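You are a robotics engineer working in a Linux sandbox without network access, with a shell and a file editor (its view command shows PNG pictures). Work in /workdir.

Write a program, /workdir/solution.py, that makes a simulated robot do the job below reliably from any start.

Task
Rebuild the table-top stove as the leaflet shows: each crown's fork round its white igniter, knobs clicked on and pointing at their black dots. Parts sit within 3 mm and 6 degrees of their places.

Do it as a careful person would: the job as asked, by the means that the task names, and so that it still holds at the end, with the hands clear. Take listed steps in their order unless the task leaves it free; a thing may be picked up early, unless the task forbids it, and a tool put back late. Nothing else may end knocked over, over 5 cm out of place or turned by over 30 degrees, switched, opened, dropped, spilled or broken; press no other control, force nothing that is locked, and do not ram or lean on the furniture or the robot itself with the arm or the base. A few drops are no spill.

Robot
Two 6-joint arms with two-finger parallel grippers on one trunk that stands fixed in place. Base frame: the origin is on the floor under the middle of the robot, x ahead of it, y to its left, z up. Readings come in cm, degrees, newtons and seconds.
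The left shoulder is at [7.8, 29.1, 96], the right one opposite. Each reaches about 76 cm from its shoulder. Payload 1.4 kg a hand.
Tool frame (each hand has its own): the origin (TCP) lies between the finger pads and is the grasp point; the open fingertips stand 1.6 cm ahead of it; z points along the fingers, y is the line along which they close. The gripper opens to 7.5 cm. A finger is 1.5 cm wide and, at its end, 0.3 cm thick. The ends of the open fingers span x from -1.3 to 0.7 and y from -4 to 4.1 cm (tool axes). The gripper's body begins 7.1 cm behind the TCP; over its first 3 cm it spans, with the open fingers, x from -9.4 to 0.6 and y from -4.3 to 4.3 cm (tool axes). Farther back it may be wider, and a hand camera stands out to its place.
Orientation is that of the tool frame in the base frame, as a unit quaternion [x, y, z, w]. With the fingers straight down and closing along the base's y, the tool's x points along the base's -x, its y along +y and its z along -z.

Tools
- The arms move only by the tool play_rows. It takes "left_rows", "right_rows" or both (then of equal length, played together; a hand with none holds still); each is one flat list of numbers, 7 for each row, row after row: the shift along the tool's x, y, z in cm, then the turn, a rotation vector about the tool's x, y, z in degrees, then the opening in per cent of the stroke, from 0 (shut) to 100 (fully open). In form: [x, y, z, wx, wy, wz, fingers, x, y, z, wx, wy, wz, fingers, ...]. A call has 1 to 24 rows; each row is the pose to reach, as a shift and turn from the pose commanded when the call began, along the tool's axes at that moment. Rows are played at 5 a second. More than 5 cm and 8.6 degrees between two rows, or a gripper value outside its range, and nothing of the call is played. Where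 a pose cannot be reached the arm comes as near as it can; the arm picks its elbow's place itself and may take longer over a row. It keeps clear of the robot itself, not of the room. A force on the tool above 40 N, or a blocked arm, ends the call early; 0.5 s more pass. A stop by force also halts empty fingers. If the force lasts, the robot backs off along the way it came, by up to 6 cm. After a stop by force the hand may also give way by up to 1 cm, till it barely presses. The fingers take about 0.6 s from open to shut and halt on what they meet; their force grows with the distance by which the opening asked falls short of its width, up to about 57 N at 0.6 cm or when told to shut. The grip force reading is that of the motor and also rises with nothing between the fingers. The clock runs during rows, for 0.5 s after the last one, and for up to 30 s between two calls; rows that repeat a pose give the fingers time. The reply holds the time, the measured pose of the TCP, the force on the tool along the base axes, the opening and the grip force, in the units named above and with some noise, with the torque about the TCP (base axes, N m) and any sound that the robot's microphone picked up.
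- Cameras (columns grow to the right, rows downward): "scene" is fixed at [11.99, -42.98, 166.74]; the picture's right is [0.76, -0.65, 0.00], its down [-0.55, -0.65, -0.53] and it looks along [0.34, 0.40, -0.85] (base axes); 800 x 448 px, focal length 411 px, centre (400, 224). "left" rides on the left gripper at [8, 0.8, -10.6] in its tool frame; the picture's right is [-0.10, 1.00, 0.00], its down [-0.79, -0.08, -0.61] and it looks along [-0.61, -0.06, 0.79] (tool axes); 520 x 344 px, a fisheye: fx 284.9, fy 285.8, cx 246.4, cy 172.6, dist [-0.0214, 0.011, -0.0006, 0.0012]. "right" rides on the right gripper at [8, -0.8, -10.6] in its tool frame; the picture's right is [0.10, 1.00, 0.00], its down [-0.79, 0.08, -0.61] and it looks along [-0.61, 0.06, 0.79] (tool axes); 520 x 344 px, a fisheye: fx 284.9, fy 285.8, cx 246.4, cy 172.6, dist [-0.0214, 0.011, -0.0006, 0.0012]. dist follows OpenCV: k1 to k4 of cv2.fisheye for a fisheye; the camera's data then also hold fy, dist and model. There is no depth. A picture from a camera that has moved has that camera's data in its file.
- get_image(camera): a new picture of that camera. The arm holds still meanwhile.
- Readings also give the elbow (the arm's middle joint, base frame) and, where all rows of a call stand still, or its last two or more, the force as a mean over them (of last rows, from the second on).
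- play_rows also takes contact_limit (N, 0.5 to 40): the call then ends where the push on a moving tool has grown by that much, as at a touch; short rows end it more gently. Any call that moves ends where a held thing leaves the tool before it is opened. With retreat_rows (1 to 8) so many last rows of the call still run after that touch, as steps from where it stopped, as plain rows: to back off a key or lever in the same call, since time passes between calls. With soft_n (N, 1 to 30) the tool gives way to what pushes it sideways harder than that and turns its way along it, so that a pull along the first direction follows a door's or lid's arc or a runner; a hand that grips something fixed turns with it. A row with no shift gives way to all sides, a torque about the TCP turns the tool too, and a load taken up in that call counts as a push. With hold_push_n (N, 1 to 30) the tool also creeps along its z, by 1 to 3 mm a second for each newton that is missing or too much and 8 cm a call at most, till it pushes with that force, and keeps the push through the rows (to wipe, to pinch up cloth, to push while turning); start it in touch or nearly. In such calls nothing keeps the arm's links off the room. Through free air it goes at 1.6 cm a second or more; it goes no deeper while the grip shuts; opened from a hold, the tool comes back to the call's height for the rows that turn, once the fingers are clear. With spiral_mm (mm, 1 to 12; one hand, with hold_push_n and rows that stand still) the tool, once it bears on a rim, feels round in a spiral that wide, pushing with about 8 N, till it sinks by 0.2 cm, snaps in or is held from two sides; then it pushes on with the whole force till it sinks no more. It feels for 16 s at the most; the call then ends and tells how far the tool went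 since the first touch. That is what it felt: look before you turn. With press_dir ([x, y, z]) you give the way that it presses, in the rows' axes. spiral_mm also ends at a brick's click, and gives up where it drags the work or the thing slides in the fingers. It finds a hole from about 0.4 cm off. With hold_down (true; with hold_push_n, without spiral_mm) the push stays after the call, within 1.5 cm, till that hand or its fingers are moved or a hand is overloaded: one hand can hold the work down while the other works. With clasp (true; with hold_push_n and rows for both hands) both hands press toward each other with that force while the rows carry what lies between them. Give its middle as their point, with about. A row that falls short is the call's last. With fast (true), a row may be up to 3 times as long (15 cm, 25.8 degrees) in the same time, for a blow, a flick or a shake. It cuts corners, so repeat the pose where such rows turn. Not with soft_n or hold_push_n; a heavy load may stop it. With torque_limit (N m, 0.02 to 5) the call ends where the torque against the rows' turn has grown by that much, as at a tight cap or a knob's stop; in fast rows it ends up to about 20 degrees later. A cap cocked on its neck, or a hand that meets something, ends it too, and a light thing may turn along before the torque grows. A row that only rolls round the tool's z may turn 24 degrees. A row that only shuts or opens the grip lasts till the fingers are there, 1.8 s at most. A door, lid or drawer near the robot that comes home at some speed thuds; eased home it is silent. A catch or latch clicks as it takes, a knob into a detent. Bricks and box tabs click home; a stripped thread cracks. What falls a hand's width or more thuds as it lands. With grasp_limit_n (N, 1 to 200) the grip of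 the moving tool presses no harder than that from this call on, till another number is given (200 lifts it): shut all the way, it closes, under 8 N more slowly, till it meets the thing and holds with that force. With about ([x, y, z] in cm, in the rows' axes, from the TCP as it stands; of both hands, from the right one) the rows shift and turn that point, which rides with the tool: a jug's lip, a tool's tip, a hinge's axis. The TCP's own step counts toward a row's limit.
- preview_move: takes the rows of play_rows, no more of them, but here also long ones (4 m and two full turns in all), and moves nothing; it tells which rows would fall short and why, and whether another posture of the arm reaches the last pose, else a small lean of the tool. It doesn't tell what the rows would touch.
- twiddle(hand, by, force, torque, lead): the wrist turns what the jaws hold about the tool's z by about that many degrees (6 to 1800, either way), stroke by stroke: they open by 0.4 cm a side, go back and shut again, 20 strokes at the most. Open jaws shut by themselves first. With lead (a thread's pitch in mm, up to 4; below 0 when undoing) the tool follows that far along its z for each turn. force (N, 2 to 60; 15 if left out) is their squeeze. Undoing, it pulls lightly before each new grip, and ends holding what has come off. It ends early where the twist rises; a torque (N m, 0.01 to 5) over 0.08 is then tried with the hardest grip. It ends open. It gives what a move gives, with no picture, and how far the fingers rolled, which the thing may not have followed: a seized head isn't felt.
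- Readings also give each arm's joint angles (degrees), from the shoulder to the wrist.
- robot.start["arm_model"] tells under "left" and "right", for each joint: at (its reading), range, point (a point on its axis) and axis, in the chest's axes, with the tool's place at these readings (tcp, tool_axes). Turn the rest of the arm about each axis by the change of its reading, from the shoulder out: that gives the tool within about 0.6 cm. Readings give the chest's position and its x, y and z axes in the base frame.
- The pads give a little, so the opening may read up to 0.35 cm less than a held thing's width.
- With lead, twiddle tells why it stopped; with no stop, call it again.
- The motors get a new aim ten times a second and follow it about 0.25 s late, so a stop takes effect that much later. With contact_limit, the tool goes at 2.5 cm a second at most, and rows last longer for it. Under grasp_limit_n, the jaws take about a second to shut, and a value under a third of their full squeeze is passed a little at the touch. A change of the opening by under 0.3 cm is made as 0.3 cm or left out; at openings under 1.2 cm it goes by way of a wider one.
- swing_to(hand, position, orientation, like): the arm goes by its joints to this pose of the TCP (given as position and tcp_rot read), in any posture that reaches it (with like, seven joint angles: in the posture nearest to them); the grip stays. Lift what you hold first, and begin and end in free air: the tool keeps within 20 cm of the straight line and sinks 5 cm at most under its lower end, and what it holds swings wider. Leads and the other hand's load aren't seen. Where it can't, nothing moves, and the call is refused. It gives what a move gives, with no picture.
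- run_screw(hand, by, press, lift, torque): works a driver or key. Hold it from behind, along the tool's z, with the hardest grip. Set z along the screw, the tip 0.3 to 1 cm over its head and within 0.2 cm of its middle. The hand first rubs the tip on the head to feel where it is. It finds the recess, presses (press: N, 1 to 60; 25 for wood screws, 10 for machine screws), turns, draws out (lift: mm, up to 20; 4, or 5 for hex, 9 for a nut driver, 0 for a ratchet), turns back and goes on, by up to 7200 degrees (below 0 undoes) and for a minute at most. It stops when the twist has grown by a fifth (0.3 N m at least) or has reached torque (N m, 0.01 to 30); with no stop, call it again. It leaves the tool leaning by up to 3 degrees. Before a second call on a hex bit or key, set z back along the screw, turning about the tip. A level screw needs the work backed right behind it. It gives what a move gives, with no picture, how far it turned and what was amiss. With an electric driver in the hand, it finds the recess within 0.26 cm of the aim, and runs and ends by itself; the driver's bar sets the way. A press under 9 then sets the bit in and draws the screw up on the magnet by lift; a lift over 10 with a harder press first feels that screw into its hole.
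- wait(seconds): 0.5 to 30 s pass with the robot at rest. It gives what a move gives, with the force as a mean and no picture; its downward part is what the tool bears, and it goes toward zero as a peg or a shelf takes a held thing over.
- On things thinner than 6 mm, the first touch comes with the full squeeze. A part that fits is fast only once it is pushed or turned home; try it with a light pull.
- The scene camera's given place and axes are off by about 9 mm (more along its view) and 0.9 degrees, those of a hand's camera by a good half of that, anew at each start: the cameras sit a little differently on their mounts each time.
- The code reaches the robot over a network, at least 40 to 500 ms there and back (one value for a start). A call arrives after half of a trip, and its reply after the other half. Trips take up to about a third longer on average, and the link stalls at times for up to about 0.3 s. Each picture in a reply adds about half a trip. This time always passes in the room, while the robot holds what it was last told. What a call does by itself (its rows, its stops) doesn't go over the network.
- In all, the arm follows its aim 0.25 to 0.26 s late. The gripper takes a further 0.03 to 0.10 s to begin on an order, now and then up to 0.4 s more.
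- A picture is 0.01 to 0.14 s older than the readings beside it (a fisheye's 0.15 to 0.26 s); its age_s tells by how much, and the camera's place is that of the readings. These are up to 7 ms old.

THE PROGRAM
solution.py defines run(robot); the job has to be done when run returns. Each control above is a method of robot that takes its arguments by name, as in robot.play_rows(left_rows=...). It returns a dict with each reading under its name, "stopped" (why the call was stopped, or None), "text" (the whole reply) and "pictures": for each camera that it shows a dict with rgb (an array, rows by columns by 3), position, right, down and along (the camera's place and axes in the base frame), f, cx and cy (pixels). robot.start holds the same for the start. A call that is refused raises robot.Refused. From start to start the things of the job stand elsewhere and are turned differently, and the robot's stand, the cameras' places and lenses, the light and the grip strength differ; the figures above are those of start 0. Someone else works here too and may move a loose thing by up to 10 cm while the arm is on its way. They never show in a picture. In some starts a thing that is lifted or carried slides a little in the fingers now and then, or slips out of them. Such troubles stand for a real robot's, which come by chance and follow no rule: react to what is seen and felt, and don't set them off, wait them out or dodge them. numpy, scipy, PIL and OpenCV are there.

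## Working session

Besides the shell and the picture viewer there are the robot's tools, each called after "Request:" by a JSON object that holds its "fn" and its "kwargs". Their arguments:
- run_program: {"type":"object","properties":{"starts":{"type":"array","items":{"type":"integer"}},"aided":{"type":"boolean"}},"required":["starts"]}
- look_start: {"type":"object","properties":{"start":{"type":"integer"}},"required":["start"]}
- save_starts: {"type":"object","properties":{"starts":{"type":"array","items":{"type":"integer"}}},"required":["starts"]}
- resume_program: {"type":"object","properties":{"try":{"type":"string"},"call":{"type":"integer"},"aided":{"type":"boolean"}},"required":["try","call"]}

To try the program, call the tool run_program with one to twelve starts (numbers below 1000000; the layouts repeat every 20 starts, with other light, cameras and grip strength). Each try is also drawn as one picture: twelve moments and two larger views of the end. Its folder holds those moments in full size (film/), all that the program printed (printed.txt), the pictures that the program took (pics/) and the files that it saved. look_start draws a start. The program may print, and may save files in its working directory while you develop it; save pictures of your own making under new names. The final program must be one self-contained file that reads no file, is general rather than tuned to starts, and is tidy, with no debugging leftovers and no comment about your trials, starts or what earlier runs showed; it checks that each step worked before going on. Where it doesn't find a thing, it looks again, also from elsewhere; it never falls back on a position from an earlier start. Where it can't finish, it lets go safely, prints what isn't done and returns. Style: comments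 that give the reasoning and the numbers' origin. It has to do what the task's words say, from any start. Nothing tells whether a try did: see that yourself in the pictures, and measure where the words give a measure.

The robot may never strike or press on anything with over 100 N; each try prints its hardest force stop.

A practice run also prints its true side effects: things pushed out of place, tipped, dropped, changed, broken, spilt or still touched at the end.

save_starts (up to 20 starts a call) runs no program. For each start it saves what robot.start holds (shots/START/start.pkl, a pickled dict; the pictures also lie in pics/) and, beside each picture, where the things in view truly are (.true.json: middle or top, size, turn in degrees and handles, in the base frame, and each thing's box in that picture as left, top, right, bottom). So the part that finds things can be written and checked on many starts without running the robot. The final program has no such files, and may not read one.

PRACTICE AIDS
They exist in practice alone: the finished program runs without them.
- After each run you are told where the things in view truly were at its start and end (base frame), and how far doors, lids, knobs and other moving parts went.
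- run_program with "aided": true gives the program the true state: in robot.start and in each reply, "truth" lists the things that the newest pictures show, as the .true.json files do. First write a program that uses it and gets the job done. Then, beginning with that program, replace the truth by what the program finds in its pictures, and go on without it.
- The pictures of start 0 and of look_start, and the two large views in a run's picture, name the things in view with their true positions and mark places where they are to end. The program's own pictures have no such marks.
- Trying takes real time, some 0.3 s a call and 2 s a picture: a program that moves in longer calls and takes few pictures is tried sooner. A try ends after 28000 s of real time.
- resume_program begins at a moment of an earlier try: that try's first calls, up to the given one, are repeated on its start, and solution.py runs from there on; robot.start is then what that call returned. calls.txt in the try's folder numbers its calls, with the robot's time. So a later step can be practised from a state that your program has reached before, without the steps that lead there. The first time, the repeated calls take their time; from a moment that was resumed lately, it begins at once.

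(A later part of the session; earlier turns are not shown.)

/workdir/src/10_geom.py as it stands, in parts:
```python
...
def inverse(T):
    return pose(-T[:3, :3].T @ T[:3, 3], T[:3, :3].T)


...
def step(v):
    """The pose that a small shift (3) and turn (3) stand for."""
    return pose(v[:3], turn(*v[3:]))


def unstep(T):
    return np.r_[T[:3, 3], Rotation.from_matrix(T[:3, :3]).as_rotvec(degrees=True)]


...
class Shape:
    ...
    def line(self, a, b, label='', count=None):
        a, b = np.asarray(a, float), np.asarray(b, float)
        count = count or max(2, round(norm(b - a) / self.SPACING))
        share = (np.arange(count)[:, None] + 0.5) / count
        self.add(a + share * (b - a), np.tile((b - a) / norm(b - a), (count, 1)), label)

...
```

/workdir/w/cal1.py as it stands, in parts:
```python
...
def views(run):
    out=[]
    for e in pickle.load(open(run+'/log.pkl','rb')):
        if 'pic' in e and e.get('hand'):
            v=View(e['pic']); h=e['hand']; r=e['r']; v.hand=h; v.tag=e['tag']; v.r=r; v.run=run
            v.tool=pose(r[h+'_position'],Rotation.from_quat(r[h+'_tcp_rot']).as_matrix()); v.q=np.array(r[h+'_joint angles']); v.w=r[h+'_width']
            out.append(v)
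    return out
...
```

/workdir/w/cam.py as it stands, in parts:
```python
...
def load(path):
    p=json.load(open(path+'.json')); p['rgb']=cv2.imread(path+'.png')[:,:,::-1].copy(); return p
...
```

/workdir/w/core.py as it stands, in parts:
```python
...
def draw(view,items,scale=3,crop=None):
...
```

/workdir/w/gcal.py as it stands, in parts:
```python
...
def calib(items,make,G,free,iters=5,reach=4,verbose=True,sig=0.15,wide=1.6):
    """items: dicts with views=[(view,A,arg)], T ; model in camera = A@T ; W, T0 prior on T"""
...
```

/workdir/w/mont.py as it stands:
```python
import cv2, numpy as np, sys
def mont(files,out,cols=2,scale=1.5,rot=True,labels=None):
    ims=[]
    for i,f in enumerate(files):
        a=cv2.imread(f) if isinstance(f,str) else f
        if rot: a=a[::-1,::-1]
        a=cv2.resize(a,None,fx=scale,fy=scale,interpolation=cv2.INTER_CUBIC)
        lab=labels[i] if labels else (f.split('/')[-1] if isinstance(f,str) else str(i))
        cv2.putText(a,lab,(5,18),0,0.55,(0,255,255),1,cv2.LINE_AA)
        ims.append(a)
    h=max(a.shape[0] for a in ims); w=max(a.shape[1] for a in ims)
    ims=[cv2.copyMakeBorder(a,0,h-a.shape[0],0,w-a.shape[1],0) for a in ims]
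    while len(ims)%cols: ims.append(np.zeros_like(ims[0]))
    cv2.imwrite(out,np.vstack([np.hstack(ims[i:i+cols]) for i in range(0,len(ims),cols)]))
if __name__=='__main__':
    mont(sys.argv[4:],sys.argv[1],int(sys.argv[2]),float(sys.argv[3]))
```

```bash
cd /workdir && cat src/20_vision.py w/core.py w/xlib.py w/e4.py
```

```text
# ----------------------------------------------------------------------------------------------
# Pictures, and fitting shapes to their edges.
# ----------------------------------------------------------------------------------------------

class View:
    """A picture with its lens, and the camera's pose in the room as far as it is known."""

    def __init__(self, picture):
        self.image = picture['rgb'].astype(np.float32)
        self.focal = np.array([picture['f'], picture.get('fy', picture['f'])])
        self.centre = np.array([picture['cx'], picture['cy']])
        self.bend = picture.get('dist') if picture.get('model') == 'fisheye' else None
        axes = np.array([picture['right'], picture['down'], picture['along']]).T
        self.told = pose(picture['position'], Rotation.from_matrix(axes).as_matrix())
        self.pose = self.told
        self.blockers = []  # (shape, pose in the camera's frame) of what may hide a thing

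    def pixels(self, points):
        """Where points in the camera's frame show."""
        x, z = points[..., :2], points[..., 2:]
        if self.bend is None:
            return x / np.maximum(z, 1e-3) * self.focal + self.centre
        r = norm(x)[..., None] + 1e-9
        t = np.arctan2(r, z)
        t = t * np.polyval([*self.bend[::-1], 1], np.minimum(t, 1.3) ** 2)
        return x * t / r * self.focal + self.centre

    def inside(self, uv, margin):
        size = np.array(self.image.shape[1::-1])
        return ((uv > margin) & (uv < size - 1 - margin)).all(-1)

    def sample(self, uv, image=None):
        flat = uv.reshape(-1, uv.shape[-2], 2).astype(np.float32)
        image = self.image if image is None else image
        out = cv2.remap(image, flat[..., 0], flat[..., 1], cv2.INTER_LINEAR, borderMode=cv2.BORDER_REPLICATE)
        return out.reshape(uv.shape[:-1] + image.shape[2:])

    def free(self, points, but=None, grow=0.15):
        """Which points (camera's frame) are in the picture and not behind something."""
        free = self.inside(self.pixels(points), 4)
        for shape, T in self.blockers:
            if shape is not but and free.any():
                back = inverse(T)
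                free[free] = ~shape.hides(back[:3, 3], carry(back, points[free]), grow)
        return free

    def visible_edges(self, shape, T):
        """The samples of a shape, at T in the camera's frame, that can be seen."""
        eye = inverse(T)[:3, 3]
        P, tangents, labels = shape.edges(eye)
        keep = self.free(carry(T, P), but=shape)
        keep[keep] = ~shape.hides(eye, P[keep], -0.02)
        P, tangents, labels = P[keep], tangents[keep], labels[keep]
        uv = self.pixels(carry(T, P))
        along = self.pixels(carry(T, P + 0.01 * tangents)) - uv
        along /= norm(along)[:, None] + 1e-12
        return P, uv, along[:, ::-1] * (1, -1), labels

    def steps_across(self, uv, normals, reach):
        """Colour steps on a line of +-reach pixels across each sample: offsets, heights, colours."""
        s = np.arange(-reach - 2, reach + 2.01, 0.5)
        line = uv[:, None] + s[:, None] * normals[:, None]
        along = normals[:, None, ::-1] * (1, -1)
        colours = sum(self.sample(line + k * along) for k in (-1.2, 0, 1.2)) / 3
        slope = gaussian_filter1d(colours, 1.3, axis=1, order=1) * 2
        g = norm(slope)
        before, here, after = g[:, 2:-4], g[:, 3:-3], g[:, 4:-2]
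        peak = (here > before) & (here >= after)
        offset = s[3:-3] + 0.25 * (before - after) / np.minimum(before - 2 * here + after, -1e-6)
        best = np.argsort(-here * peak, axis=1)[:, :max(2, int(reach * 0.6))]
        rows = np.arange(len(uv))[:, None]
        return (offset * peak)[rows, best], (here * peak)[rows, best], slope[:, 3:-3][rows, best]


class Match:
    """What fit() found: the parameters, their covariance, and how well the edges bear them out."""

    def __init__(self, x, covariance, support, count, score):
        self.x, self.covariance, self.support, self.count, self.score = x, covariance, support, count, score


def gather(terms, x, reach):
    """Edge candidates near each visible sample, and how the samples move with the parameters."""
    J, offsets, weights, owners = [], [], [], []
    for i, (view, shape, place) in enumerate(terms):
        P, uv, normals, labels = view.visible_edges(shape, place(x))
        if not len(P):
            continue
        J.append(np.stack([((view.pixels(carry(place(x + d), P)) - uv) * normals).sum(1) / 1e-3
                           for d in np.eye(len(x)) * 1e-3], axis=1))
        offset, height, colour = view.steps_across(uv, normals, reach)
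        offsets.append(offset)
        weights.append(height ** 2 / (height ** 2 + 5.0 ** 2))
        owners.append(np.full(len(P), i))
    return [np.concatenate(a) for a in (J, offsets, weights, owners)] if J else None


def settle(J, offsets, weights, pull, x, starts, widths):
    """Soft matching of samples to candidates, narrowed step by step, from several starts at once."""
    d = starts - x
    for width in widths:
        miss = offsets - (d @ J.T)[..., None]
        near = weights * np.exp(-0.5 * (miss / width) ** 2)
        total = near.sum(-1) + 0.25
        sure = near.sum(-1) / total
        noise = max(width, 1.0) ** 2
        H = (J.T * sure[:, None]) @ J / noise + pull
        g = ((near * offsets).sum(-1) / total) @ J / noise - pull @ x
        d = np.linalg.solve(H, g[..., None])[..., 0]
    score = np.log(total / 0.25).sum(1) - 0.5 * (((x + d) @ pull) * (x + d)).sum(1)
    best = score.argmax()
    return x + d[best], H[best], near[best].max(-1), score[best]


def fit(terms, prior, reach=8, tries=12):
    """Fits parameters x, zero but for the prior (covariance or deviations), to edges in pictures.

    Each term is (view, shape, place), where place(x) is the shape's pose in the camera's frame.
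    """
    prior = np.diag(np.square(prior)) if np.ndim(prior) == 1 else prior
    pull = np.linalg.inv(prior)
    x = np.zeros(len(pull))
    for wide in (True, False, False):
        found = gather(terms, x, reach if wide else 3)
        if found is None:
            return Match(x, prior, np.zeros(len(terms)), np.zeros(len(terms)), 0.0)
        J, offsets, weights, owners = found
        starts, widths = x[None], (1.0, 0.8, 0.7, 0.7)
        if wide:
            starts = np.random.default_rng(0).standard_normal((tries, len(x))) @ np.linalg.cholesky(prior).T
            starts *= np.minimum(1, 0.5 * reach / (np.sqrt(((starts @ J.T) ** 2).mean(1, keepdims=True)) + 1e-9))
            starts[0] = 0
            widths = np.geomspace(max(reach / 3.5, 1.0), 0.8, 10)
        x, H, near, score = settle(J, offsets, weights, pull, x, starts, widths)
    count = np.bincount(owners, minlength=len(terms))
    support = np.bincount(owners, near, len(terms)) / np.maximum(count, 1)
    return Match(x, np.linalg.inv(H), support, count, score)
import glob,os,sys,pickle
for f in sorted(glob.glob('/workdir/src/[0-9]*.py')): exec(compile(open(f).read(),f,'exec'))
np.set_printoptions(precision=2,suppress=True,linewidth=220)
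from mont import mont
def draw(view,items,scale=3,crop=None):
    im=cv2.resize(view.image.astype(np.uint8)[:,:,::-1],None,fx=scale,fy=scale,interpolation=cv2.INTER_CUBIC)
    cols=[(0,255,0),(255,0,255),(255,255,0),(0,255,255)]
    for i,(shape,T) in enumerate(items):
        P,uv,n,l=view.visible_edges(shape,T)
        for u in uv: cv2.circle(im,tuple(np.round(((u+0.5)*scale-0.5)*8).astype(int)),6 if scale>=2 else 3,cols[i%4],-1,cv2.LINE_AA,3)
    if crop is not None:
        x0,y0,x1,y1=[int(c*scale) for c in crop]; im=im[max(y0,0):y1,max(x0,0):x1]
    return im
import numpy as np, pickle, time
from scipy.spatial.transform import Rotation as R
np.set_printoptions(precision=2,suppress=True,linewidth=200)
DOWN=np.diag([-1.,1,-1])
def ori(head,tilt):
    return R.from_euler('ZY',[head,-tilt],degrees=True).as_matrix()@DOWN
LOG=[]
class H:
    def __init__(s,robot,n):
        s.robot=robot; s.n=n; s.upd(robot.start); s.cp=s.p.copy(); s.cR=s.R.copy(); s.op=100
    def upd(s,r):
        n=s.n; s.r=r; s.p=np.array(r[n+'_position']); s.R=R.from_quat(r[n+'_tcp_rot']).as_matrix(); s.q=np.array(r[n+'_joint angles']); s.w=r[n+'_width']; s.F=np.array(r[n+'_ft_force'])
    def swing(s,p,Rm,tag=''):
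        r=s.robot.swing_to(hand=s.n,position=[float(x) for x in p],orientation=[float(x) for x in R.from_matrix(Rm).as_quat()])
        s.upd(r); s.cp=np.array(p,float); s.cR=Rm; s.note(tag)
    def note(s,tag):
        LOG.append(dict(tag=tag,hand=s.n,cp=s.cp.copy(),cR=s.cR.copy(),r={k:v for k,v in s.r.items() if k!='pictures'}))
    def go(s,p=None,Rm=None,op=None,step=2.,hold=0,tag='',**kw):
        p=s.cp if p is None else np.array(p,float); Rm=s.cR if Rm is None else Rm
        if op is not None: s.op=op
        d=s.cR.T@(p-s.cp); w=np.degrees(R.from_matrix(s.cR.T@Rm).as_rotvec())
        n=int(max(1,np.ceil(np.linalg.norm(d)/step),np.ceil(np.linalg.norm(w)/7)))
        n=min(n,24-hold)
        rows=[]
        for f in list(np.arange(1,n+1)/n)+[1]*hold: rows+=[*map(float,d*f),*map(float,w*f),float(s.op)]
        r=s.robot.play_rows(**{s.n+'_rows':rows},**kw); s.upd(r)
        if r['stopped']:
            print('STOP',tag,r['stopped'],s.p,s.F); s.cp=s.p.copy(); s.cR=s.R.copy()
        else: s.cp=p; s.cR=Rm
        s.note(tag); return r
    def pic(s,tag='',wait=True):
        if wait: s.upd(s.robot.wait(seconds=0.5))
        r=s.robot.get_image(camera=s.n); p=r['pictures'][s.n]
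        LOG.append(dict(tag=tag,hand=s.n,pic=p,truth=r.get('truth'),r={k:v for k,v in s.r.items() if k!='pictures'})); return p
    def show(s,tag):
        print(tag,'t',s.r['time'],'p',s.p,'cmd-p',s.cp-s.p,'F',s.F,'w',s.w,'g',s.r[s.n+'_grip_force'])
def truth(robot,name):
    return [t for t in robot.start['truth'] if t['name']==name]
def run(robot):
    try: main(robot)
    finally: pickle.dump(LOG,open('log.pkl','wb'))
def main(robot):
    L=H(robot,'left'); Rr=H(robot,'right')
    LOG.append(dict(tag='start',truth=robot.start['truth'],arm_model=robot.start['arm_model']))
    x,y=truth(robot,'table-top stove')[0]['centre'][:2]
    rng=np.random.default_rng(int(x*100+y*10))
    for h,sg,o in ((L,1,Rr),(Rr,-1,L)):
        o.swing([28,-sg*40,100],ori(0,0))
        def view(p,head,tilt,tag,op=100):
            p=np.array(p,float); base=np.array([6,30*sg]); d=p[:2]-base; az=np.degrees(np.arctan2(d[1],d[0]))
            lim=np.interp(tilt,[0,15,30,45],[45,52,59,65])-abs(head)*0.06-max(0,p[2]-85)*(0.35 if tilt<25 else 0.15)
            if np.linalg.norm(d)>lim: p[:2]=base+d*lim/np.linalg.norm(d)
            h.go(np.r_[(h.cp[:2]+p[:2])/2,max(h.cp[2],p[2],88)],step=4,op=op)
            h.go(p,ori(az+head,tilt),step=3); h.pic(tag)
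        h.swing([36,sg*16,100],ori(0,0))
        view([38,y+sg*8,104],sg*20,15,'high')
        view([44,y+sg*4,98],sg*10,15,'high2',op=0)
        view([x-8,y+sg*14,90],0,15,'v1',op=50)
        view([x-7,y+sg*14,85],sg*15,20,'v2',op=45)
        view([x+1,y+sg*14,85],0,33,'v3',op=70)
        view([x+2,y,85],0,42,'v4',op=50)
        view([x-7,y,86],sg*15,25,'v5',op=45)
        view([x-6,y+sg*8,88],-sg*35,25,'v6',op=8)
        view([x-8,y+sg*6,88],sg*50,20,'v7')
        view([x-16,y+sg*8,86],sg*20,0,'v8')
        view([x-17,y,83],sg*25,40,'v9')
        view([x-16,y+sg*12,84],sg*80,0,'v10')
        view([x-16,y+sg*18,86],-sg*60,0,'v11')
        view([x-12,y+sg*30,86],0,10,'v12')
        view([x-4,y+sg*30,84],-sg*10,28,'v13')
        view([x+8,y+sg*31,86],-sg*10,40,'v14')
        view([x-16,y+sg*28,98],0,10,'v15')
    LOG.append(dict(tag='scene',pic=robot.get_image(camera='scene')['pictures']['scene']))
```

View /workdir/start0/pics/000_scene.png

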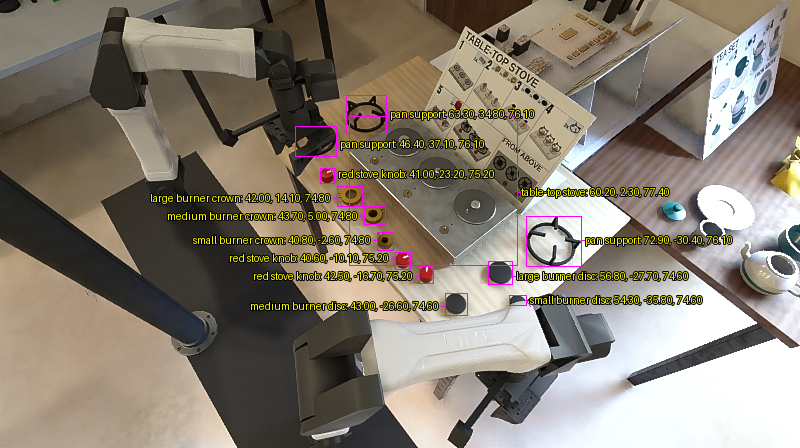

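```bash
cd /workdir && cat w/gcal.py w/cal1.py w/kin.py w/fcal.py w/mont.py w/lg.py
```

```text
from core import *
def calib(items,make,G,free,iters=5,reach=4,verbose=True,sig=0.15,wide=1.6):
    """items: dicts with views=[(view,A,arg)], T ; model in camera = A@T ; W, T0 prior on T"""
    for it in range(iters):
        cache={}
        def get(arg):
            if arg not in cache: cache[arg]=(make(G,arg),[make({**G,k:G[k]+1e-3},arg) for k in free])
            return cache[arg]
        Hs=np.eye(len(free))/sig**2; gs=np.zeros(len(free)); keep=[]; stats={}
        for o in items:
            W=o.get('W',np.eye(6)*1e-2); x0=unstep(inverse(o['T0'])@o['T']) if 'T0' in o else np.zeros(6)
            A=W.copy(); a=-W@x0; B=np.zeros((6,len(free)))
            for v,Av,arg in o['views']:
                S,Sp=get(arg); T=Av@o['T']; eye=inverse(T)[:3,3]
                P,tn,lab=S.edges(eye)
                k=v.free(carry(T,P),but=o.get('but')); k[k]=~S.hides(eye,P[k],-0.02)
                if k.sum()<12: continue
                uv=v.pixels(carry(T,P[k])); al=v.pixels(carry(T,P[k]+0.01*tn[k]))-uv; al/=norm(al)[:,None]+1e-12; n=al[:,::-1]*(1,-1)
                Jp=np.stack([((v.pixels(carry(T@step(d),P[k]))-uv)*n).sum(1)/1e-3 for d in np.eye(6)*1e-3],1)
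                Jg=np.stack([((v.pixels(carry(T,s.edges(eye)[0][k]))-uv)*n).sum(1)/1e-3 for s in Sp],1)
                off,h,c=v.steps_across(uv,n,reach); w=h**2/(h**2+25)
                width=wide if it<iters//2 else 0.9
                near=w*np.exp(-0.5*(off/width)**2); tot=near.sum(1)+0.25; sure=near.sum(1)/tot; r=(near*off).sum(1)/(near.sum(1)+1e-9)
                A+=(Jp.T*sure)@Jp; B+=(Jp.T*sure)@Jg; a+=(Jp.T*sure)@r
                Hs+=(Jg.T*sure)@Jg; gs+=(Jg.T*sure)@r
                for l in set(lab[k]):
                    m=lab[k]==l; stats.setdefault(l,[]).append((m.sum(),near[m].max(1).mean(),(sure[m]*r[m]).sum()/(sure[m].sum()+1e-9),(sure[m]*r[m]**2).sum()/(sure[m].sum()+1e-9)))
            Ai=np.linalg.inv(A); Hs-=B.T@Ai@B; gs-=B.T@Ai@a; keep.append((o,Ai,B,a))
        d=np.linalg.solve(Hs,gs)
        for i,k in enumerate(free): G[k]+=d[i]
        for o,Ai,B,a in keep: o['T']=o['T']@step(Ai@(a-B@d))
        if verbose and it in(iters//2-1,iters-1): print(it,' '.join(f'{k}={G[k]:.3f}' for k in free))
    if verbose:
        out=[]
        for l,a in sorted(stats.items()):
            a=np.array(a); n=a[:,0]; out.append(f'{l}: sup {np.average(a[:,1],weights=n):.2f} b {np.average(a[:,2],weights=n):.2f} sd {np.sqrt(np.average(a[:,2]**2,weights=n)):.2f} rms {np.sqrt(np.average(a[:,3],weights=n)):.2f}')
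        print(' | '.join(out))
    return G
from core import *
G0=dict(hx=11,hy=21.5,bev=0.15,H=4.6,pitch=14.1,bx=2.95,pr=5.25,pz1=0.35,pr2=5.0,pz2=0.6,bL=1.45,bM=0.6,bR=1.0,bz1=1.35,bch=0.12,bz2=1.5,jr=0.2,iL=3.5,iM=2.6,iR=3.05,ir=0.2,dx=-5.05,dr=0.27,sx=-7.7,wr=1.2,wz=0.1,sr=0.3,sz=1.25)
def stove(G):
    s=Shape(); g=type('G',(),G)
    s.solid([(a*(g.hx-i),b*(g.hy-i),z) for a in(-1,1) for b in(-1,1) for i,z in((g.bev,0),(0,-g.bev),(0,-g.H))])
    for i,z,lab in((g.bev,0,'top'),(0,-g.bev,'rim'),(0,-g.H,'foot')):
        c=[(a*(g.hx-i),b*(g.hy-i),z) for a,b in((-1,-1),(1,-1),(1,1),(-1,1))]
        for k in range(4): s.line(c[k],c[(k+1)%4],lab+str(k),count=44 if k%2==0 else 86)
    for n,y in(('L',g.pitch),('M',0),('R',-g.pitch)):
        s.lathe(g.bx,y,[(g.pr,0),(g.pr,g.pz1),(g.pr2,g.pz2)],'plate',walls=(),counts=100)
        b=G['b'+n]
        s.lathe(g.bx,y,[(b,g.pz2),(b,g.bz1),(b-g.bch,g.bz2)],'boss',counts=24)
        s.circle(g.bx,y,g.bz2,g.jr,'jet',8)
        s.lathe(g.bx-G['i'+n],y,[(g.ir,g.pz2),(g.ir,1.8)],'ign',circles=())
        s.circle(g.dx,y,0,g.dr,'dot',12)
        s.lathe(g.sx,y,[(g.wr,0),(g.wr,g.wz)],'washer',circles=(1,),walls=(),counts=28)
        s.lathe(g.sx,y,[(g.sr,g.wz),(g.sr,g.sz-0.1),(g.sr-0.1,g.sz)],'spindle',circles=(2,),counts=8)
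    return s
def hand(w):
    s=Shape()
    for sg in(-1,1):
        s.solid([(x,sg*(w/2+y),z) for x,y,z in[(0.7,0,1.6),(-0.8,0,1.6),(0.7,0.3,1.6),(-0.8,0.3,1.6),(0.7,0,-7),(0.7,2.3,-7),(-9,0,-7),(-9,2.3,-7)]])
    s.box((-9.4,-5.5,-12),(1.5,5.5,-6.5))
    return s
def views(run):
    out=[]
    for e in pickle.load(open(run+'/log.pkl','rb')):
        if 'pic' in e and e.get('hand'):
            v=View(e['pic']); h=e['hand']; r=e['r']; v.hand=h; v.tag=e['tag']; v.r=r; v.run=run
            v.tool=pose(r[h+'_position'],Rotation.from_quat(r[h+'_tcp_rot']).as_matrix()); v.q=np.array(r[h+'_joint angles']); v.w=r[h+'_width']
            out.append(v)
    return out
def truth(run):
    return pickle.load(open(run+'/log.pkl','rb'))[0]['truth']
if __name__=='__main__':
    S=stove(G0); res={}
    for run in sorted(glob.glob('../runs/006_*')):
        t=truth(run)[0]; Ts=upright(*t['centre'][:2],78.6,t['yaw']+90)
        V=views(run); err={}
        for v in V:
            h=v.hand
            v.blockers=[(hand(v.w+-0.6),inverse(v.told)@v.tool),(hand(v.w+0.6),inverse(v.told)@v.tool)]
        for h in('left','right'):
            W=[v for v in V if v.hand==h]; order=[2,3,4,5,6,7,8,1,0,9,10,11,12,13,14,15,16]; E=np.eye(4)
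            for k,i in enumerate(order):
                v=W[i]; mount=inverse(v.tool)@v.told
                def go(E,sig,reach,tries):
                    m=fit([(v,S,lambda x:inverse(v.tool@E@step(x)@mount)@Ts)],sig,reach,tries); return m.score,E@step(m.x),m
                if k==0:
                    rng=np.random.default_rng(1)
                    c=[go(step(rng.normal(size=6)*[.4,.4,.4,2.5,2.5,2.5]),np.array([.6]*3+[2]*3),20,12) for _ in range(12)]
                    E=max(c,key=lambda a:a[0])[1]; E0=E
                sc,E1,m=go(E0,np.array([.5]*3+[1.5]*3),16,40)
                sc,E1,m=go(E1,np.array([.3]*3+[1]*3),6,12)
                v.pose=v.tool@E1@mount; res[run,h,v.tag]=v.pose
                if i in(2,4,6,0,12,14): print(run[-7:],h,v.tag,unstep(E1),m.support,m.count)
    pickle.dump(res,open('poses1.pkl','wb'))
import numpy as np, pickle
from scipy.spatial.transform import Rotation as R
np.set_printoptions(precision=2,suppress=True,linewidth=200)
class Arm:
    def __init__(s,m,chest=(0,0,96)):
        s.at=np.array(m['at']); s.rng=np.array(m['range']); s.pt=np.array(m['point'])+chest; s.ax=np.array(m['axis'])
        s.tcp=np.array(m['tcp'])+chest; s.R0=np.array(m['tool_axes']).T
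        s.idx=[0,1,3,4,5,6]
    def fk(s,q):
        Rm=np.eye(3); t=np.zeros(3); ax=[];pts=[]
        for i in s.idx:
            a=s.ax[i]/np.linalg.norm(s.ax[i])
            ax.append(Rm@a); pts.append(Rm@s.pt[i]+t)
            Ri=R.from_rotvec(a*np.radians(q[i]-s.at[i])).as_matrix()
            t=t+Rm@(s.pt[i]-Ri@s.pt[i]); Rm=Rm@Ri
        return Rm@s.tcp+t, Rm@s.R0, np.array(ax), np.array(pts)
    def ik(s,p,Rt,q0=None):
        q=np.array(s.at if q0 is None else q0,float)
        for it in range(80):
            pp,RR,ax,pts=s.fk(q)
            e=np.r_[p-pp,20*R.from_matrix(Rt@RR.T).as_rotvec()]
            if np.linalg.norm(e)<1e-3: break
            J=np.vstack([np.cross(ax,pp-pts).T,20*ax.T])
            dq=np.linalg.solve(J.T@J+0.5*np.eye(6),J.T@e)
            dq*=min(1,0.3/np.abs(dq).max())
            q[s.idx]+=np.degrees(dq); q=np.clip(q,s.rng[:,0],s.rng[:,1])
        return q,np.linalg.norm(e)
DOWN=np.diag([-1.,1,-1])
def ori(head,tilt):
    return R.from_euler('ZY',[head,-tilt],degrees=True).as_matrix()@DOWN
from cal1 import *
from gcal import calib
from scipy.optimize import least_squares
V=views('../runs/006_start7'); v=[v for v in V if v.hand=='left'][0]; Tc=inverse(v.told)@v.tool
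F=dict(c=0,xf=0.65,xb=0.65,zt=1.6,t0=0.2,z1=-0.6,t1=0.5,z2=-4.5,t2=1.6,z3=-6,t3=1.85,x4=-0.5,x5=-1.6,x6=-4,x7=-7,zs=-5.6)
def px(u,w): return np.array([(u+.5)/3-.5,(w+300+.5)/3-.5])
def rs(x):
    f=dict(F); f.update(zip(['t0','z1','t1','z2','t2','z3','t3'],x[6:])); T=Tc@step(x[:6]); w=3.745
    obs=[((.65,-w-f['t0']/2,1.6),px(520,160)),((.65,w+f['t0']/2,1.6),px(981,121)),((.65,-w-f['t1'],f['z1']),px(444,270)),((.65,w+f['t1'],f['z1']),px(1060,220)),((.65,w+f['t2'],f['z2']),px(1255,392)),((.65,-w-f['t3'],f['z3']),px(226,547)),((.65,-w,f['z3']),px(362,558)),((.65,w+f['t3'],f['z3']),px(1310,500)),((.65,w,f['z3']),px(1168,528))]
    return np.r_[np.concatenate([v.pixels(carry(T,p))-u for p,u in obs]),x[:3]/.5,x[3:6]/.5,(x[6]-.2)/.05]
r=least_squares(rs,np.r_[np.zeros(6),.2,-.6,.5,-4.5,1.6,-6,1.85]); print(r.x,r.fun)
F.update(zip(['t0','z1','t1','z2','t2','z3','t3'],r.x[6:]))
T=Tc@step(r.x[:6])
for u in(px(539,205),px(545,400),px(550,580),px(970,175),px(990,380),px(1012,555)):
    y=-3.745 if u[0]<250 else 3.745
    print(least_squares(lambda a:v.pixels(carry(T,(a[0],y,a[1])))-u,[0,0]).x)
import cv2, numpy as np, sys
def mont(files,out,cols=2,scale=1.5,rot=True,labels=None):
    ims=[]
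    for i,f in enumerate(files):
        a=cv2.imread(f) if isinstance(f,str) else f
        if rot: a=a[::-1,::-1]
        a=cv2.resize(a,None,fx=scale,fy=scale,interpolation=cv2.INTER_CUBIC)
        lab=labels[i] if labels else (f.split('/')[-1] if isinstance(f,str) else str(i))
        cv2.putText(a,lab,(5,18),0,0.55,(0,255,255),1,cv2.LINE_AA)
        ims.append(a)
    h=max(a.shape[0] for a in ims); w=max(a.shape[1] for a in ims)
    ims=[cv2.copyMakeBorder(a,0,h-a.shape[0],0,w-a.shape[1],0) for a in ims]
    while len(ims)%cols: ims.append(np.zeros_like(ims[0]))
    cv2.imwrite(out,np.vstack([np.hstack(ims[i:i+cols]) for i in range(0,len(ims),cols)]))
if __name__=='__main__':
    mont(sys.argv[4:],sys.argv[1],int(sys.argv[2]),float(sys.argv[3]))
import pickle,glob,sys,numpy as np
from mont import mont
def last(s=None): return sorted(glob.glob('/workdir/runs/*_start'+('*' if s is None else str(s))))[-1]
def log(d=None): return pickle.load(open((d or last())+'/log.pkl','rb'))
if __name__=='__main__':
    L=[e for e in log() if 'pic' in e]; tags=sys.argv[4:]
    if not tags: print([e['tag'] for e in L])
    S=[e for t in tags for e in L if e['tag']==t] if tags else L
    mont([e['pic']['rgb'][:,:,::-1].copy() for e in S],sys.argv[1],int(sys.argv[2]),float(sys.argv[3]),labels=[e['tag'] for e in S])
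```

```bash
cd /workdir && cat w/cal3.py w/crops.py; python3 -c "
import pickle
s=pickle.load(open('shots/0/start.pkl','rb'))
print(s.keys()); print(s['arm_model'])
print({k:v for k,v in s['pictures']['left'].items() if k!='rgb'})
"; cat shots/0/pics/*scene*.true.json | head -c 2500
```

```text
from cal1 import *
from gcal import calib
G,Ts=pickle.load(open('g2.pkl','rb')); items=[]
for run in sorted(glob.glob('../runs/006_*')):
    for v in views(run):
        if (run,v.hand,v.tag) not in Ts: continue
        v.blockers=[(hand(v.w+-0.6),inverse(v.told)@v.tool),(hand(v.w+0.6),inverse(v.told)@v.tool)]
        items.append(dict(view=v,T=Ts[run,v.hand,v.tag]@pose((0.1,0,0))))
G.update(hx=11,hy=21.5,bev=0.3,H=4.2,pitch=14.0,bx=3.0,dx=-5.0,sx=-7.6,bch=0.12,bz1=1.2,bz2=1.35,pr=5.33,pr2=5.1,pz2=0.6)
calib(items,stove,G,[k for k in G if k not in('pitch','bch','bz2')],iters=12)
pickle.dump((G,{(o['view'].run,o['view'].hand,o['view'].tag):o['T'] for o in items}),open('g3.pkl','wb'))
# mean rectified picture of the knob station
acc=[]
gx,gy=np.meshgrid(np.arange(-3.5,-12,-0.02),np.arange(5,-3,-0.02),indexing='ij')
for o in items:
  for y in(14,0,-14):
    X=carry(o['T'],np.stack([gx,gy+y,0*gx],-1)); v=o['view']
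    if norm(X[200,200])<19 and v.free(X[::20,::20].reshape(-1,3)).all(): acc.append(v.sample(v.pixels(X)))
print(len(acc)); m=np.median([a/a.mean()*130 for a in acc],0)
cv2.imwrite('a.png',cv2.resize(m[:,:,::-1].clip(0,255).astype(np.uint8),None,fx=2,fy=2))
from cal1 import *
res=pickle.load(open('poses1.pkl','rb')); C={}
for run in sorted(glob.glob('../runs/006_*')):
    T=truth(run)
    for v in views(run):
        v.pose=res[run,v.hand,v.tag]; v.blockers=[(hand(v.w),inverse(v.told)@v.tool)]
        for t in T[1:]:
            c=np.array(t['centre']); X=carry(inverse(v.pose),c); r=max(t['size'])/2
            if not v.free(carry(inverse(v.pose),c+r*np.array([[1,0,0],[-1,0,0],[0,1,0],[0,-1,0]]))).all(): continue
            el=np.degrees(np.arcsin((v.pose[2,3]-c[2])/norm(X)))
            C.setdefault(t['name'].split()[-1],[]).append((norm(X),el,v,v.pixels(X),r*1.35/norm(X)*285))
ims=[];lab=[]
for k,L in C.items():
    sel=sorted(L,key=lambda a:a[0])[:2]+sorted([a for a in L if a[0]<27],key=lambda a:a[1])[:3]
    for d,el,v,uv,s in sel:
        a=cv2.getRectSubPix(v.image.astype(np.uint8),(int(2*s),int(2*s)),tuple(map(float,uv)))
        ims.append(cv2.resize(a[:,:,::-1],(330,330),interpolation=cv2.INTER_CUBIC)); lab.append(f'{d:.0f} el {el:.0f}')
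mont(ims,'a.png',5,1,labels=lab)
dict_keys(['stopped', 'text', 'time', 'left_position', 'left_tcp_rot', 'left_ft_force', 'left_ft_torque', 'left_width', 'left_grip_force', 'left_joint angles', 'left_elbow', 'right_position', 'right_tcp_rot', 'right_ft_force', 'right_ft_torque', 'right_width', 'right_grip_force', 'right_joint angles', 'right_elbow', 'chest position', 'chest axes', 'pictures', 'arm_model'])
{'left': {'at': [27.12, 9.19, 0.0, 95.03, 75.83, 89.67, 27.09], 'range': [[-148.0, 173.0], [-88.0, 118.0], [0.0, 0.0], [2.0, 175.0], [-88.0, 88.0], [2.0, 178.0], [-118.0, 118.0]], 'point': [[6.0, 30.0, -4.09], [7.78, 29.09, 0.0], [7.78, 29.09, 0.0], [11.53, 27.16, 26.06], [33.98, 15.67, 25.86], [37.49, 13.87, 18.46], [33.96, 15.65, 14.93]], 'axis': [[0.0, 0.0, -1.0], [0.4559, 0.89, 0.0], [0.0, 0.0, 0.0], [0.4559, 0.89, 0.0], [0.4559, 0.89, 0.0], [0.89, -0.4559, -0.0009], [0.0034, 0.0046, 1.0]], 'slides': [False, False, False, False, False, False, False], 'tcp': [29.52, 15.6, 1.84], 'tool_axes': [[-1.0, 0.0005, 0.0034], [0.0005, 1.0, -0.0046], [-0.0034, -0.0046, -1.0]]}, 'right': {'at': [-28.82, 4.75, 0.0, 100.24, 74.63, 90.6, -28.93], 'range': [[-148.0, 173.0], [-88.0, 118.0], [0.0, 0.0], [2.0, 175.0], [-88.0, 88.0], [2.0, 178.0], [-118.0, 118.0]], 'point': [[6.0, -30.0, -4.09], [7.75, -30.96, 0.0], [7.75, -30.96, 0.0], [9.67, -32.02, 26.31], [31.76, -44.17, 25.77], [35.27, -46.1, 18.39], [31.81, -44.24, 14.84]], 'axis': [[0.0, 0.0, 1.0], [0.482, 0.8762, 0.0], [0.0, 0.0, 0.0], [0.482, 0.8762, 0.0], [0.482, 0.8762, 0.0], [-0.8761, 0.482, -0.0067], [0.0008, -0.0124, -0.9999]], 'slides': [False, False, False, False, False, False, False], 'tcp': [27.42, -44.41, 1.74], 'tool_axes': [[-1.0, -0.0019, -0.0008], [-0.0019, 0.9999, -0.0124], [0.0008, -0.0124, -0.9999]]}}
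{'position': array([ 21.74,  16.5 , 108.37]), 'right': array([ 0.0988,  0.9951, -0.0052]), 'down': array([ 0.7898, -0.0752,  0.6089]), 'along': array([ 0.6055, -0.0643, -0.7933]), 'f': 284.9, 'cx': 246.4, 'cy': 172.6, 'fy': 285.8, 'dist': array([-0.0214,  0.011 , -0.0006,  0.0012]), 'model': 'fisheye', 'age_s': 0.213}
{"time_s": 0.0, "things": [{"name": "table-top stove", "centre": [60.2, 2.3, 77.4], "size": [43.0, 22.0, 6.8], "yaw": -90.0, "tilt": 0, "foot_top_z": [74.0, 80.8], "box": [349, 116, 517, 265]}, {"name": "large burner crown", "centre": [42.0, 14.1, 74.8], "size": [5.6, 6.8, 1.6], "yaw": -141.0, "tilt": 0, "foot_top_z": [74.0, 75.6], "box": [337, 186, 362, 206]}, {"name": "large burner disc", "centre": [56.8, -27.7, 74.6], "size": [5.9, 5.9, 1.2], "yaw": -79.0, "tilt": 0, "foot_top_z": [74.0, 75.2], "box": [488, 261, 512, 284]}, {"name": "pan support", "centre": [63.3, 34.8, 76.1], "size": [12.2, 12.2, 4.3], "yaw": 157.0, "tilt": 0, "foot_top_z": [74.0, 78.3], "box": [346, 95, 386, 133]}, {"name": "small burner crown", "centre": [40.8, -2.6, 74.8], "size": [3.8, 5.0, 1.6], "yaw": 164.0, "tilt": 0, "foot_top_z": [74.0, 75.6], "box": [377, 232, 393, 250]}, {"name": "small burner disc", "centre": [54.3, -35.8, 74.6], "size": [4.1, 4.1, 1.2], "yaw": 89.0, "tilt": 0, "foot_top_z": [74.0, 75.2], "box": [509, 295, 526, 305]}, {"name": "pan support", "centre": [72.9, -30.4, 76.1], "size": [12.2, 12.2, 4.3], "yaw": -98.0, "tilt": 0, "foot_top_z": [74.0, 78.3], "box": [526, 216, 581, 266]}, {"name": "medium burner crown", "centre": [43.7, 5.0, 74.8], "size": [4.7, 5.9, 1.6], "yaw": 89.0, "tilt": 0, "foot_top_z": [74.0, 75.6], "box": [364, 206, 385, 224]}, {"name": "medium burner disc", "centre": [43.0, -26.6, 74.6], "size": [5.0, 5.0, 1.2], "yaw": -151.0, "tilt": 0, "foot_top_z":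 [74.0, 75.2], "box": [445, 293, 467, 315]}, {"name": "pan support", "centre": [46.4, 37.1, 76.1], "size": [12.2, 12.2, 4.3], "yaw": -97.0, "tilt": 0, "foot_top_z": [74.0, 78.3], "box": [295, 126, 336, 156]}, {"name": "red stove knob", "centre": [41.0, 23.2, 75.2], "size": [3.6, 3.6, 2.4], "yaw": -104.0, "tilt": 0, "foot_top_z": [74.0, 76.4], "box": [320, 168, 334, 183]}, {"name": "red stove knob", "centre": [40.6, -10.1, 75.2], "size": [3.6, 3.6, 2.4], "yaw": -109.0, "tilt": 0, "foot_top_z": [74.0, 76.4], "box": [395, 252, 410, 269]}, {"name": "red stove knob", "centre": [42.5, -16.7, 75.2], "size": [3.6, 3.6, 2.4], "yaw": -49.0, "tilt": 0, "foot_top_z": [74.0, 76.4], "box": [419, 266, 433, 283]}]}
```

```bash
cd /workdir/w && python3 - <<'E'
from cal1 import *
V=views('../runs/006_start7')
ims=[v for v in V if v.hand=='left' and v.tag in('high','high2','v1','v3')]
mont([v.image.astype(np.uint8)[:,:,::-1].copy() for v in ims],'a.png',2,1.6,rot=False,labels=[f'{v.tag} w={v.w}' for v in ims])
E
```

```text
(no output)
```

View /workdir/w/a.png

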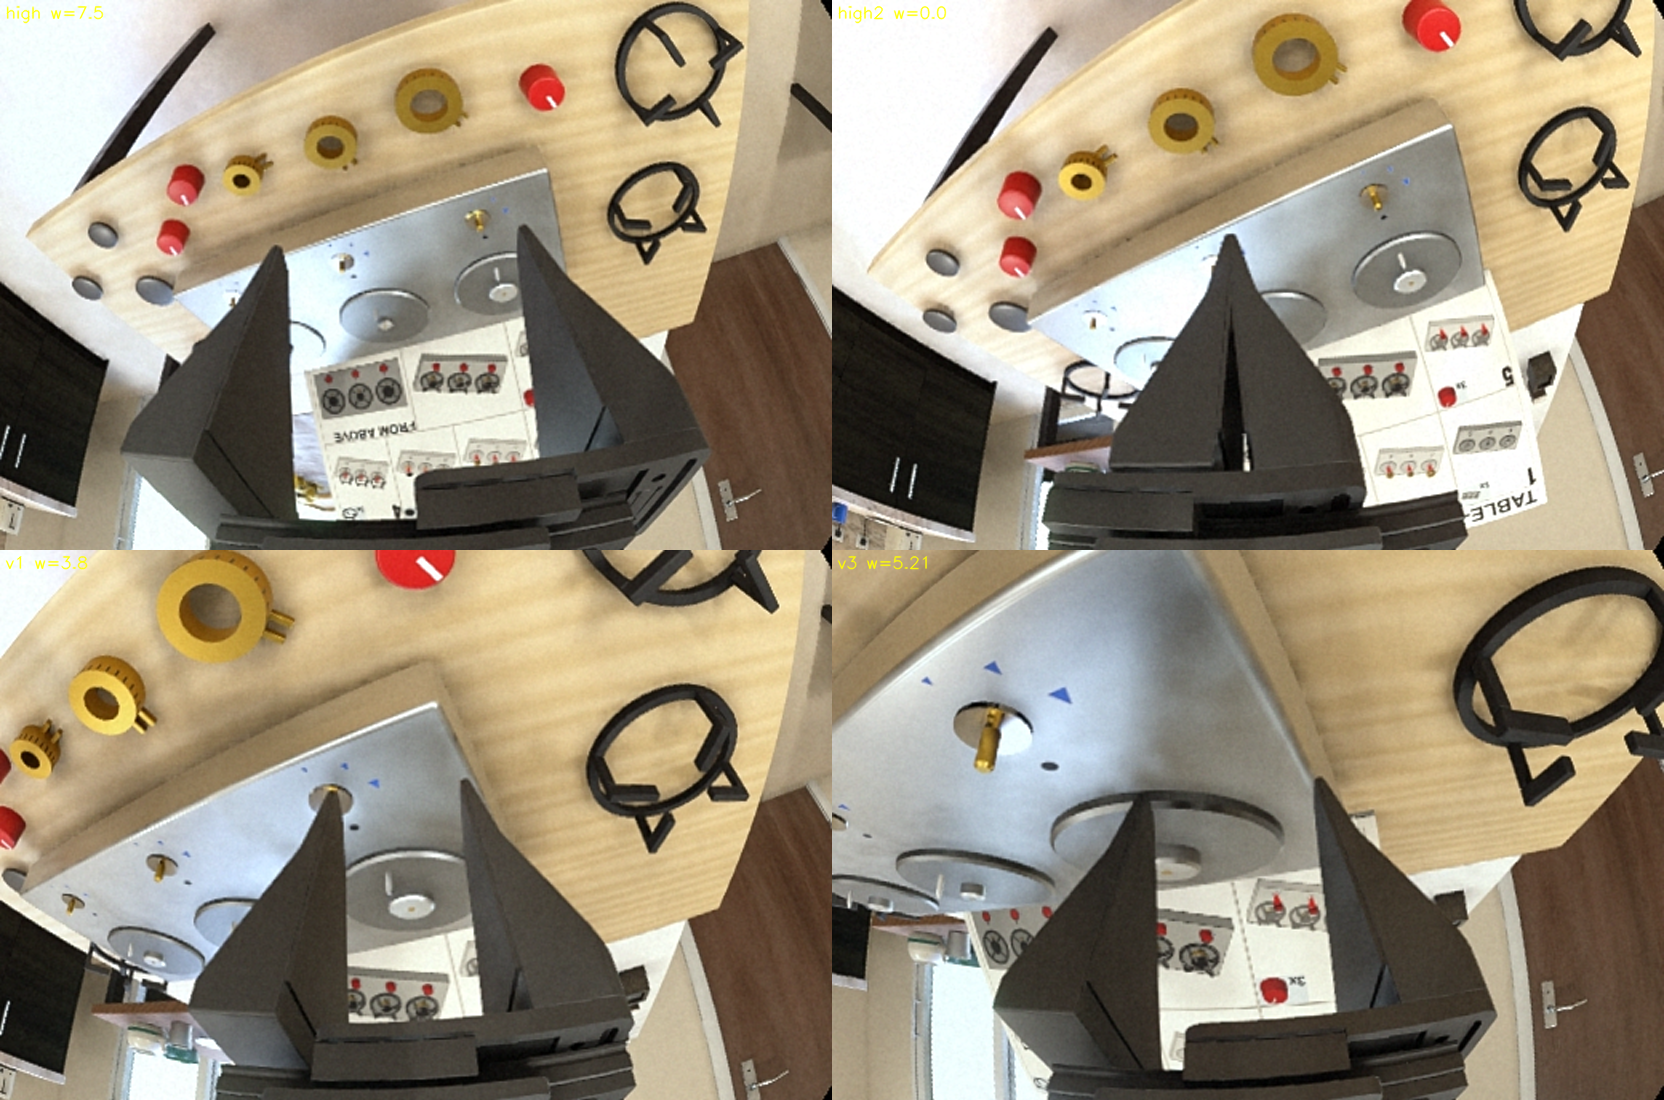

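```bash
cd /workdir/w && cat > fcal2.py <<'E'
from cal1 import *
from gcal import calib
ZO=[1.6,0.6,-0.6,-2.5,-4.4,-5.8]; ZI=[1.6,0.5,-1,-3,-5]
F={}
for i,(x,y) in enumerate([(.65,.2),(.65,.33),(.65,.5),(.65,1.05),(.65,1.6),(.65,1.85)]): F[f'ox{i}']=x; F[f'oy{i}']=y
for i,(x,y) in enumerate([(-.5,0),(-1.0,0.03),(-2,0.1),(-4,0.17),(-7,0.25)]): F[f'ix{i}']=x; F[f'iy{i}']=y
F['zt']=1.6
def fingers(F,w):
    s=Shape()
    for sg in(-1,1):
        O=np.array([(F[f'ox{i}'],sg*(w/2+F[f'oy{i}']),z) for i,z in enumerate(ZO)])
        I=np.array([(F[f'ix{i}'],sg*(w/2+F[f'iy{i}']),z) for i,z in enumerate(ZI)])
        for i in range(len(O)-1): s.line(O[i],O[i+1],f'o{i}{sg}',8)
        if w>2:
            for i in range(len(I)-1): s.line(I[i],I[i+1],f'i{i}{sg}',8)
        s.line((F['ox0'],sg*(w/2+0.04),F['zt']),(F['ox0'],sg*(w/2+0.16),F['zt']),f't{sg}',3)
    return s
if __name__=='__main__':
    items=[]
    for run in sorted(glob.glob('../runs/006_*')):
        V=views(run)
        for h in('left','right'):
            W=[v for v in V if v.hand==h and v.tag in('high','high2','v1','v2','v3','v4','v5','v6','v8','v12')]
            items.append(dict(views=[(v,inverse(v.told)@v.tool,round(v.w,2)) for v in W],T=np.eye(4),T0=np.eye(4),W=np.diag(1/np.array([.5]*3+[.6]*3)**2)*10,name=run[-7:]+h))
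    for o in items:
        best=None
        for k in range(8):
            T0=step(np.r_[np.random.default_rng(k).normal(size=3)*.4,0,0,0]) if k else np.eye(4)
            m=fit([(v,fingers(F,w),lambda x,A=A:A@T0@step(x)) for v,A,w in o['views'][:5]],np.array([.5]*3+[.5]*3),16,30)
            if best is None or m.score>best[0]: best=(m.score,T0@step(m.x))
        o['T']=best[1]; print(o['name'],unstep(o['T']),best[0])
    free=[k for k in F if k not in('ox0',)]
    calib(items,fingers,F,free,iters=8,reach=10,wide=3.5,sig=0.2)
    calib(items,fingers,F,free,iters=10,reach=5,wide=1.6,sig=0.2)
    for o in items: print(o['name'],unstep(o['T']))
    pickle.dump((F,{o['name']:o['T'] for o in items}),open('f2.pkl','wb'))
    o=items[8]
    mont([draw(v,[(fingers(F,w),A@o['T'])],2) for v,A,w in [o['views'][i] for i in(0,1,2,4)]],'a.png',2,0.8,rot=False)
E
time python3 fcal2.py
```

```text
_start1left [-0.04 -0.06  1.91  0.19 -1.3   0.55] 533.0475665304353
_start1right [ 0.25  0.27  1.24 -0.29 -0.97  0.01] 522.6044582070989
start13left [ 0.29 -0.14  0.76  1.31 -0.78  0.41] 512.9182902460178
start13right [ 0.33 -0.37  0.9   0.93  0.1   0.5 ] 501.9856777022898
_start2left [-0.83 -0.19  1.45  0.36 -1.42  0.26] 511.27016397409767
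_start2right [ 0.08 -0.44  0.8   0.09 -0.44 -0.13] 486.469539718332
_start4left [-0.88 -0.2   1.57  0.09 -1.14  0.14] 516.9645680246555
_start4right [-0.57  0.43  1.77 -0.91 -0.8  -0.85] 498.3479706667283
_start7left [-0.28  0.25  0.53  0.58  0.06  0.59] 558.5357360005576
_start7right [-0.36  0.38 -0.32  0.02 -1.04  0.06] 498.47720889038214
_start9left [-0.2  -0.17  0.15  0.52  0.04  0.15] 512.7423973842971
_start9right [-0.1   0.11  0.52  0.44 -1.11 -0.16] 478.15901711109603
3 oy0=0.140 ox1=0.866 oy1=0.343 ox2=0.850 oy2=0.541 ox3=0.973 oy3=1.031 ox4=0.893 oy4=1.922 ox5=1.139 oy5=2.125 ix0=-0.270 iy0=0.068 ix1=-1.099 iy1=-0.021 ix2=-2.381 iy2=0.017 ix3=-4.017 iy3=0.109 ix4=-6.364 iy4=0.127 zt=1.832
7 oy0=0.155 ox1=0.786 oy1=0.332 ox2=0.586 oy2=0.625 ox3=0.797 oy3=1.069 ox4=0.679 oy4=2.012 ox5=0.908 oy5=2.294 ix0=-0.257 iy0=0.021 ix1=-1.261 iy1=-0.016 ix2=-2.663 iy2=0.063 ix3=-4.502 iy3=0.203 ix4=-6.028 iy4=0.027 zt=1.675
i0-1: sup 0.83 b -0.00 sd 0.41 rms 0.51 | i01: sup 0.80 b -0.00 sd 0.36 rms 0.51 | i1-1: sup 0.85 b -0.00 sd 0.36 rms 0.43 | i11: sup 0.84 b -0.04 sd 0.36 rms 0.44 | i2-1: sup 0.85 b -0.05 sd 0.36 rms 0.44 | i21: sup 0.82 b -0.07 sd 0.41 rms 0.49 | i3-1: sup 0.24 b -0.18 sd 0.37 rms 0.75 | i31: sup 0.25 b 0.19 sd 0.40 rms 0.78 | o0-1: sup 0.72 b -0.04 sd 0.59 rms 0.70 | o01: sup 0.72 b 0.08 sd 0.55 rms 0.67 | o1-1: sup 0.76 b -0.01 sd 0.60 rms 0.68 | o11: sup 0.75 b 0.06 sd 0.57 rms 0.66 | o2-1: sup 0.67 b 0.23 sd 0.52 rms 0.74 | o21: sup 0.68 b -0.22 sd 0.50 rms 0.71 | o3-1: sup 0.73 b -0.04 sd 0.54 rms 0.65 | o31: sup 0.70 b 0.07 sd 0.59 rms 0.67 | o4-1: sup 0.63 b -0.10 sd 0.53 rms 0.74 | o41: sup 0.64 b 0.13 sd 0.55 rms 0.74 | t-1: sup 0.14 b 0.39 sd 1.34 rms 1.45 | t1: sup 0.14 b -0.20 sd 1.30 rms 1.40
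4 oy0=0.256 ox1=0.677 oy1=0.425 ox2=0.603 oy2=0.659 ox3=0.689 oy3=1.308 ox4=0.619 oy4=2.197 ox5=0.833 oy5=2.400 ix0=-0.691 iy0=-0.009 ix1=-1.645 iy1=-0.021 ix2=-3.120 iy2=0.089 ix3=-4.886 iy3=0.202 ix4=-5.402 iy4=-0.098 zt=1.727
9 oy0=0.296 ox1=0.656 oy1=0.471 ox2=0.597 oy2=0.713 ox3=0.656 oy3=1.426 ox4=0.646 oy4=2.239 ox5=0.869 oy5=2.385 ix0=-0.844 iy0=-0.006 ix1=-1.842 iy1=0.003 ix2=-3.255 iy2=0.107 ix3=-5.085 iy3=0.233 ix4=-5.200 iy4=-0.145 zt=1.905
i0-1: sup 0.84 b 0.01 sd 0.38 rms 0.46 | i01: sup 0.82 b -0.03 sd 0.35 rms 0.44 | i1-1: sup 0.87 b -0.04 sd 0.35 rms 0.41 | i11: sup 0.86 b -0.00 sd 0.36 rms 0.43 | i2-1: sup 0.78 b -0.04 sd 0.35 rms 0.44 | i21: sup 0.74 b -0.10 sd 0.40 rms 0.51 | i3-1: sup 0.23 b -0.08 sd 0.37 rms 0.77 | i31: sup 0.21 b 0.06 sd 0.31 rms 0.72 | o0-1: sup 0.80 b 0.04 sd 0.62 rms 0.65 | o01: sup 0.79 b 0.00 sd 0.60 rms 0.63 | o1-1: sup 0.77 b 0.02 sd 0.63 rms 0.68 | o11: sup 0.76 b 0.06 sd 0.58 rms 0.63 | o2-1: sup 0.75 b 0.10 sd 0.59 rms 0.67 | o21: sup 0.73 b -0.05 sd 0.56 rms 0.65 | o3-1: sup 0.73 b 0.03 sd 0.55 rms 0.65 | o31: sup 0.69 b 0.03 sd 0.62 rms 0.70 | o4-1: sup 0.48 b 0.07 sd 0.42 rms 0.84 | o41: sup 0.50 b -0.04 sd 0.47 rms 0.85 | t-1: sup 0.77 b 0.03 sd 0.64 rms 0.67 | t1: sup 0.80 b 0.04 sd 0.66 rms 0.67
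_start1left [ 0.1  -0.07  0.56 -0.02 -0.26  0.04]
_start1right [ 0.37  0.22 -0.1  -0.22  0.31 -0.55]
start13left [ 0.41 -0.12 -0.53  0.73  0.5   0.21]
start13right [ 0.44 -0.4  -0.42  0.11  0.5  -0.19]
_start2left [-0.68 -0.18  0.17  0.3  -0.5   0.1 ]
_start2right [ 0.22 -0.39 -0.58  0.65 -0.14  1.07]
_start4left [-0.72 -0.22  0.18 -0.4  -0.06 -0.73]
_start4right [-0.41  0.44  0.34  0.08  0.76 -0.16]
_start7left [-0.18  0.25 -0.68  0.04 -0.26  0.19]
_start7right [-0.21  0.35 -1.64 -0.18 -0.45 -0.44]
_start9left [-0.07 -0.17 -1.12  0.   -0.1  -0.23]
_start9right [ 0.06  0.13 -0.83  0.35 -0.3  -0.03]
real	0m14.365s
user	0m14.150s
sys	0m0.384s
```

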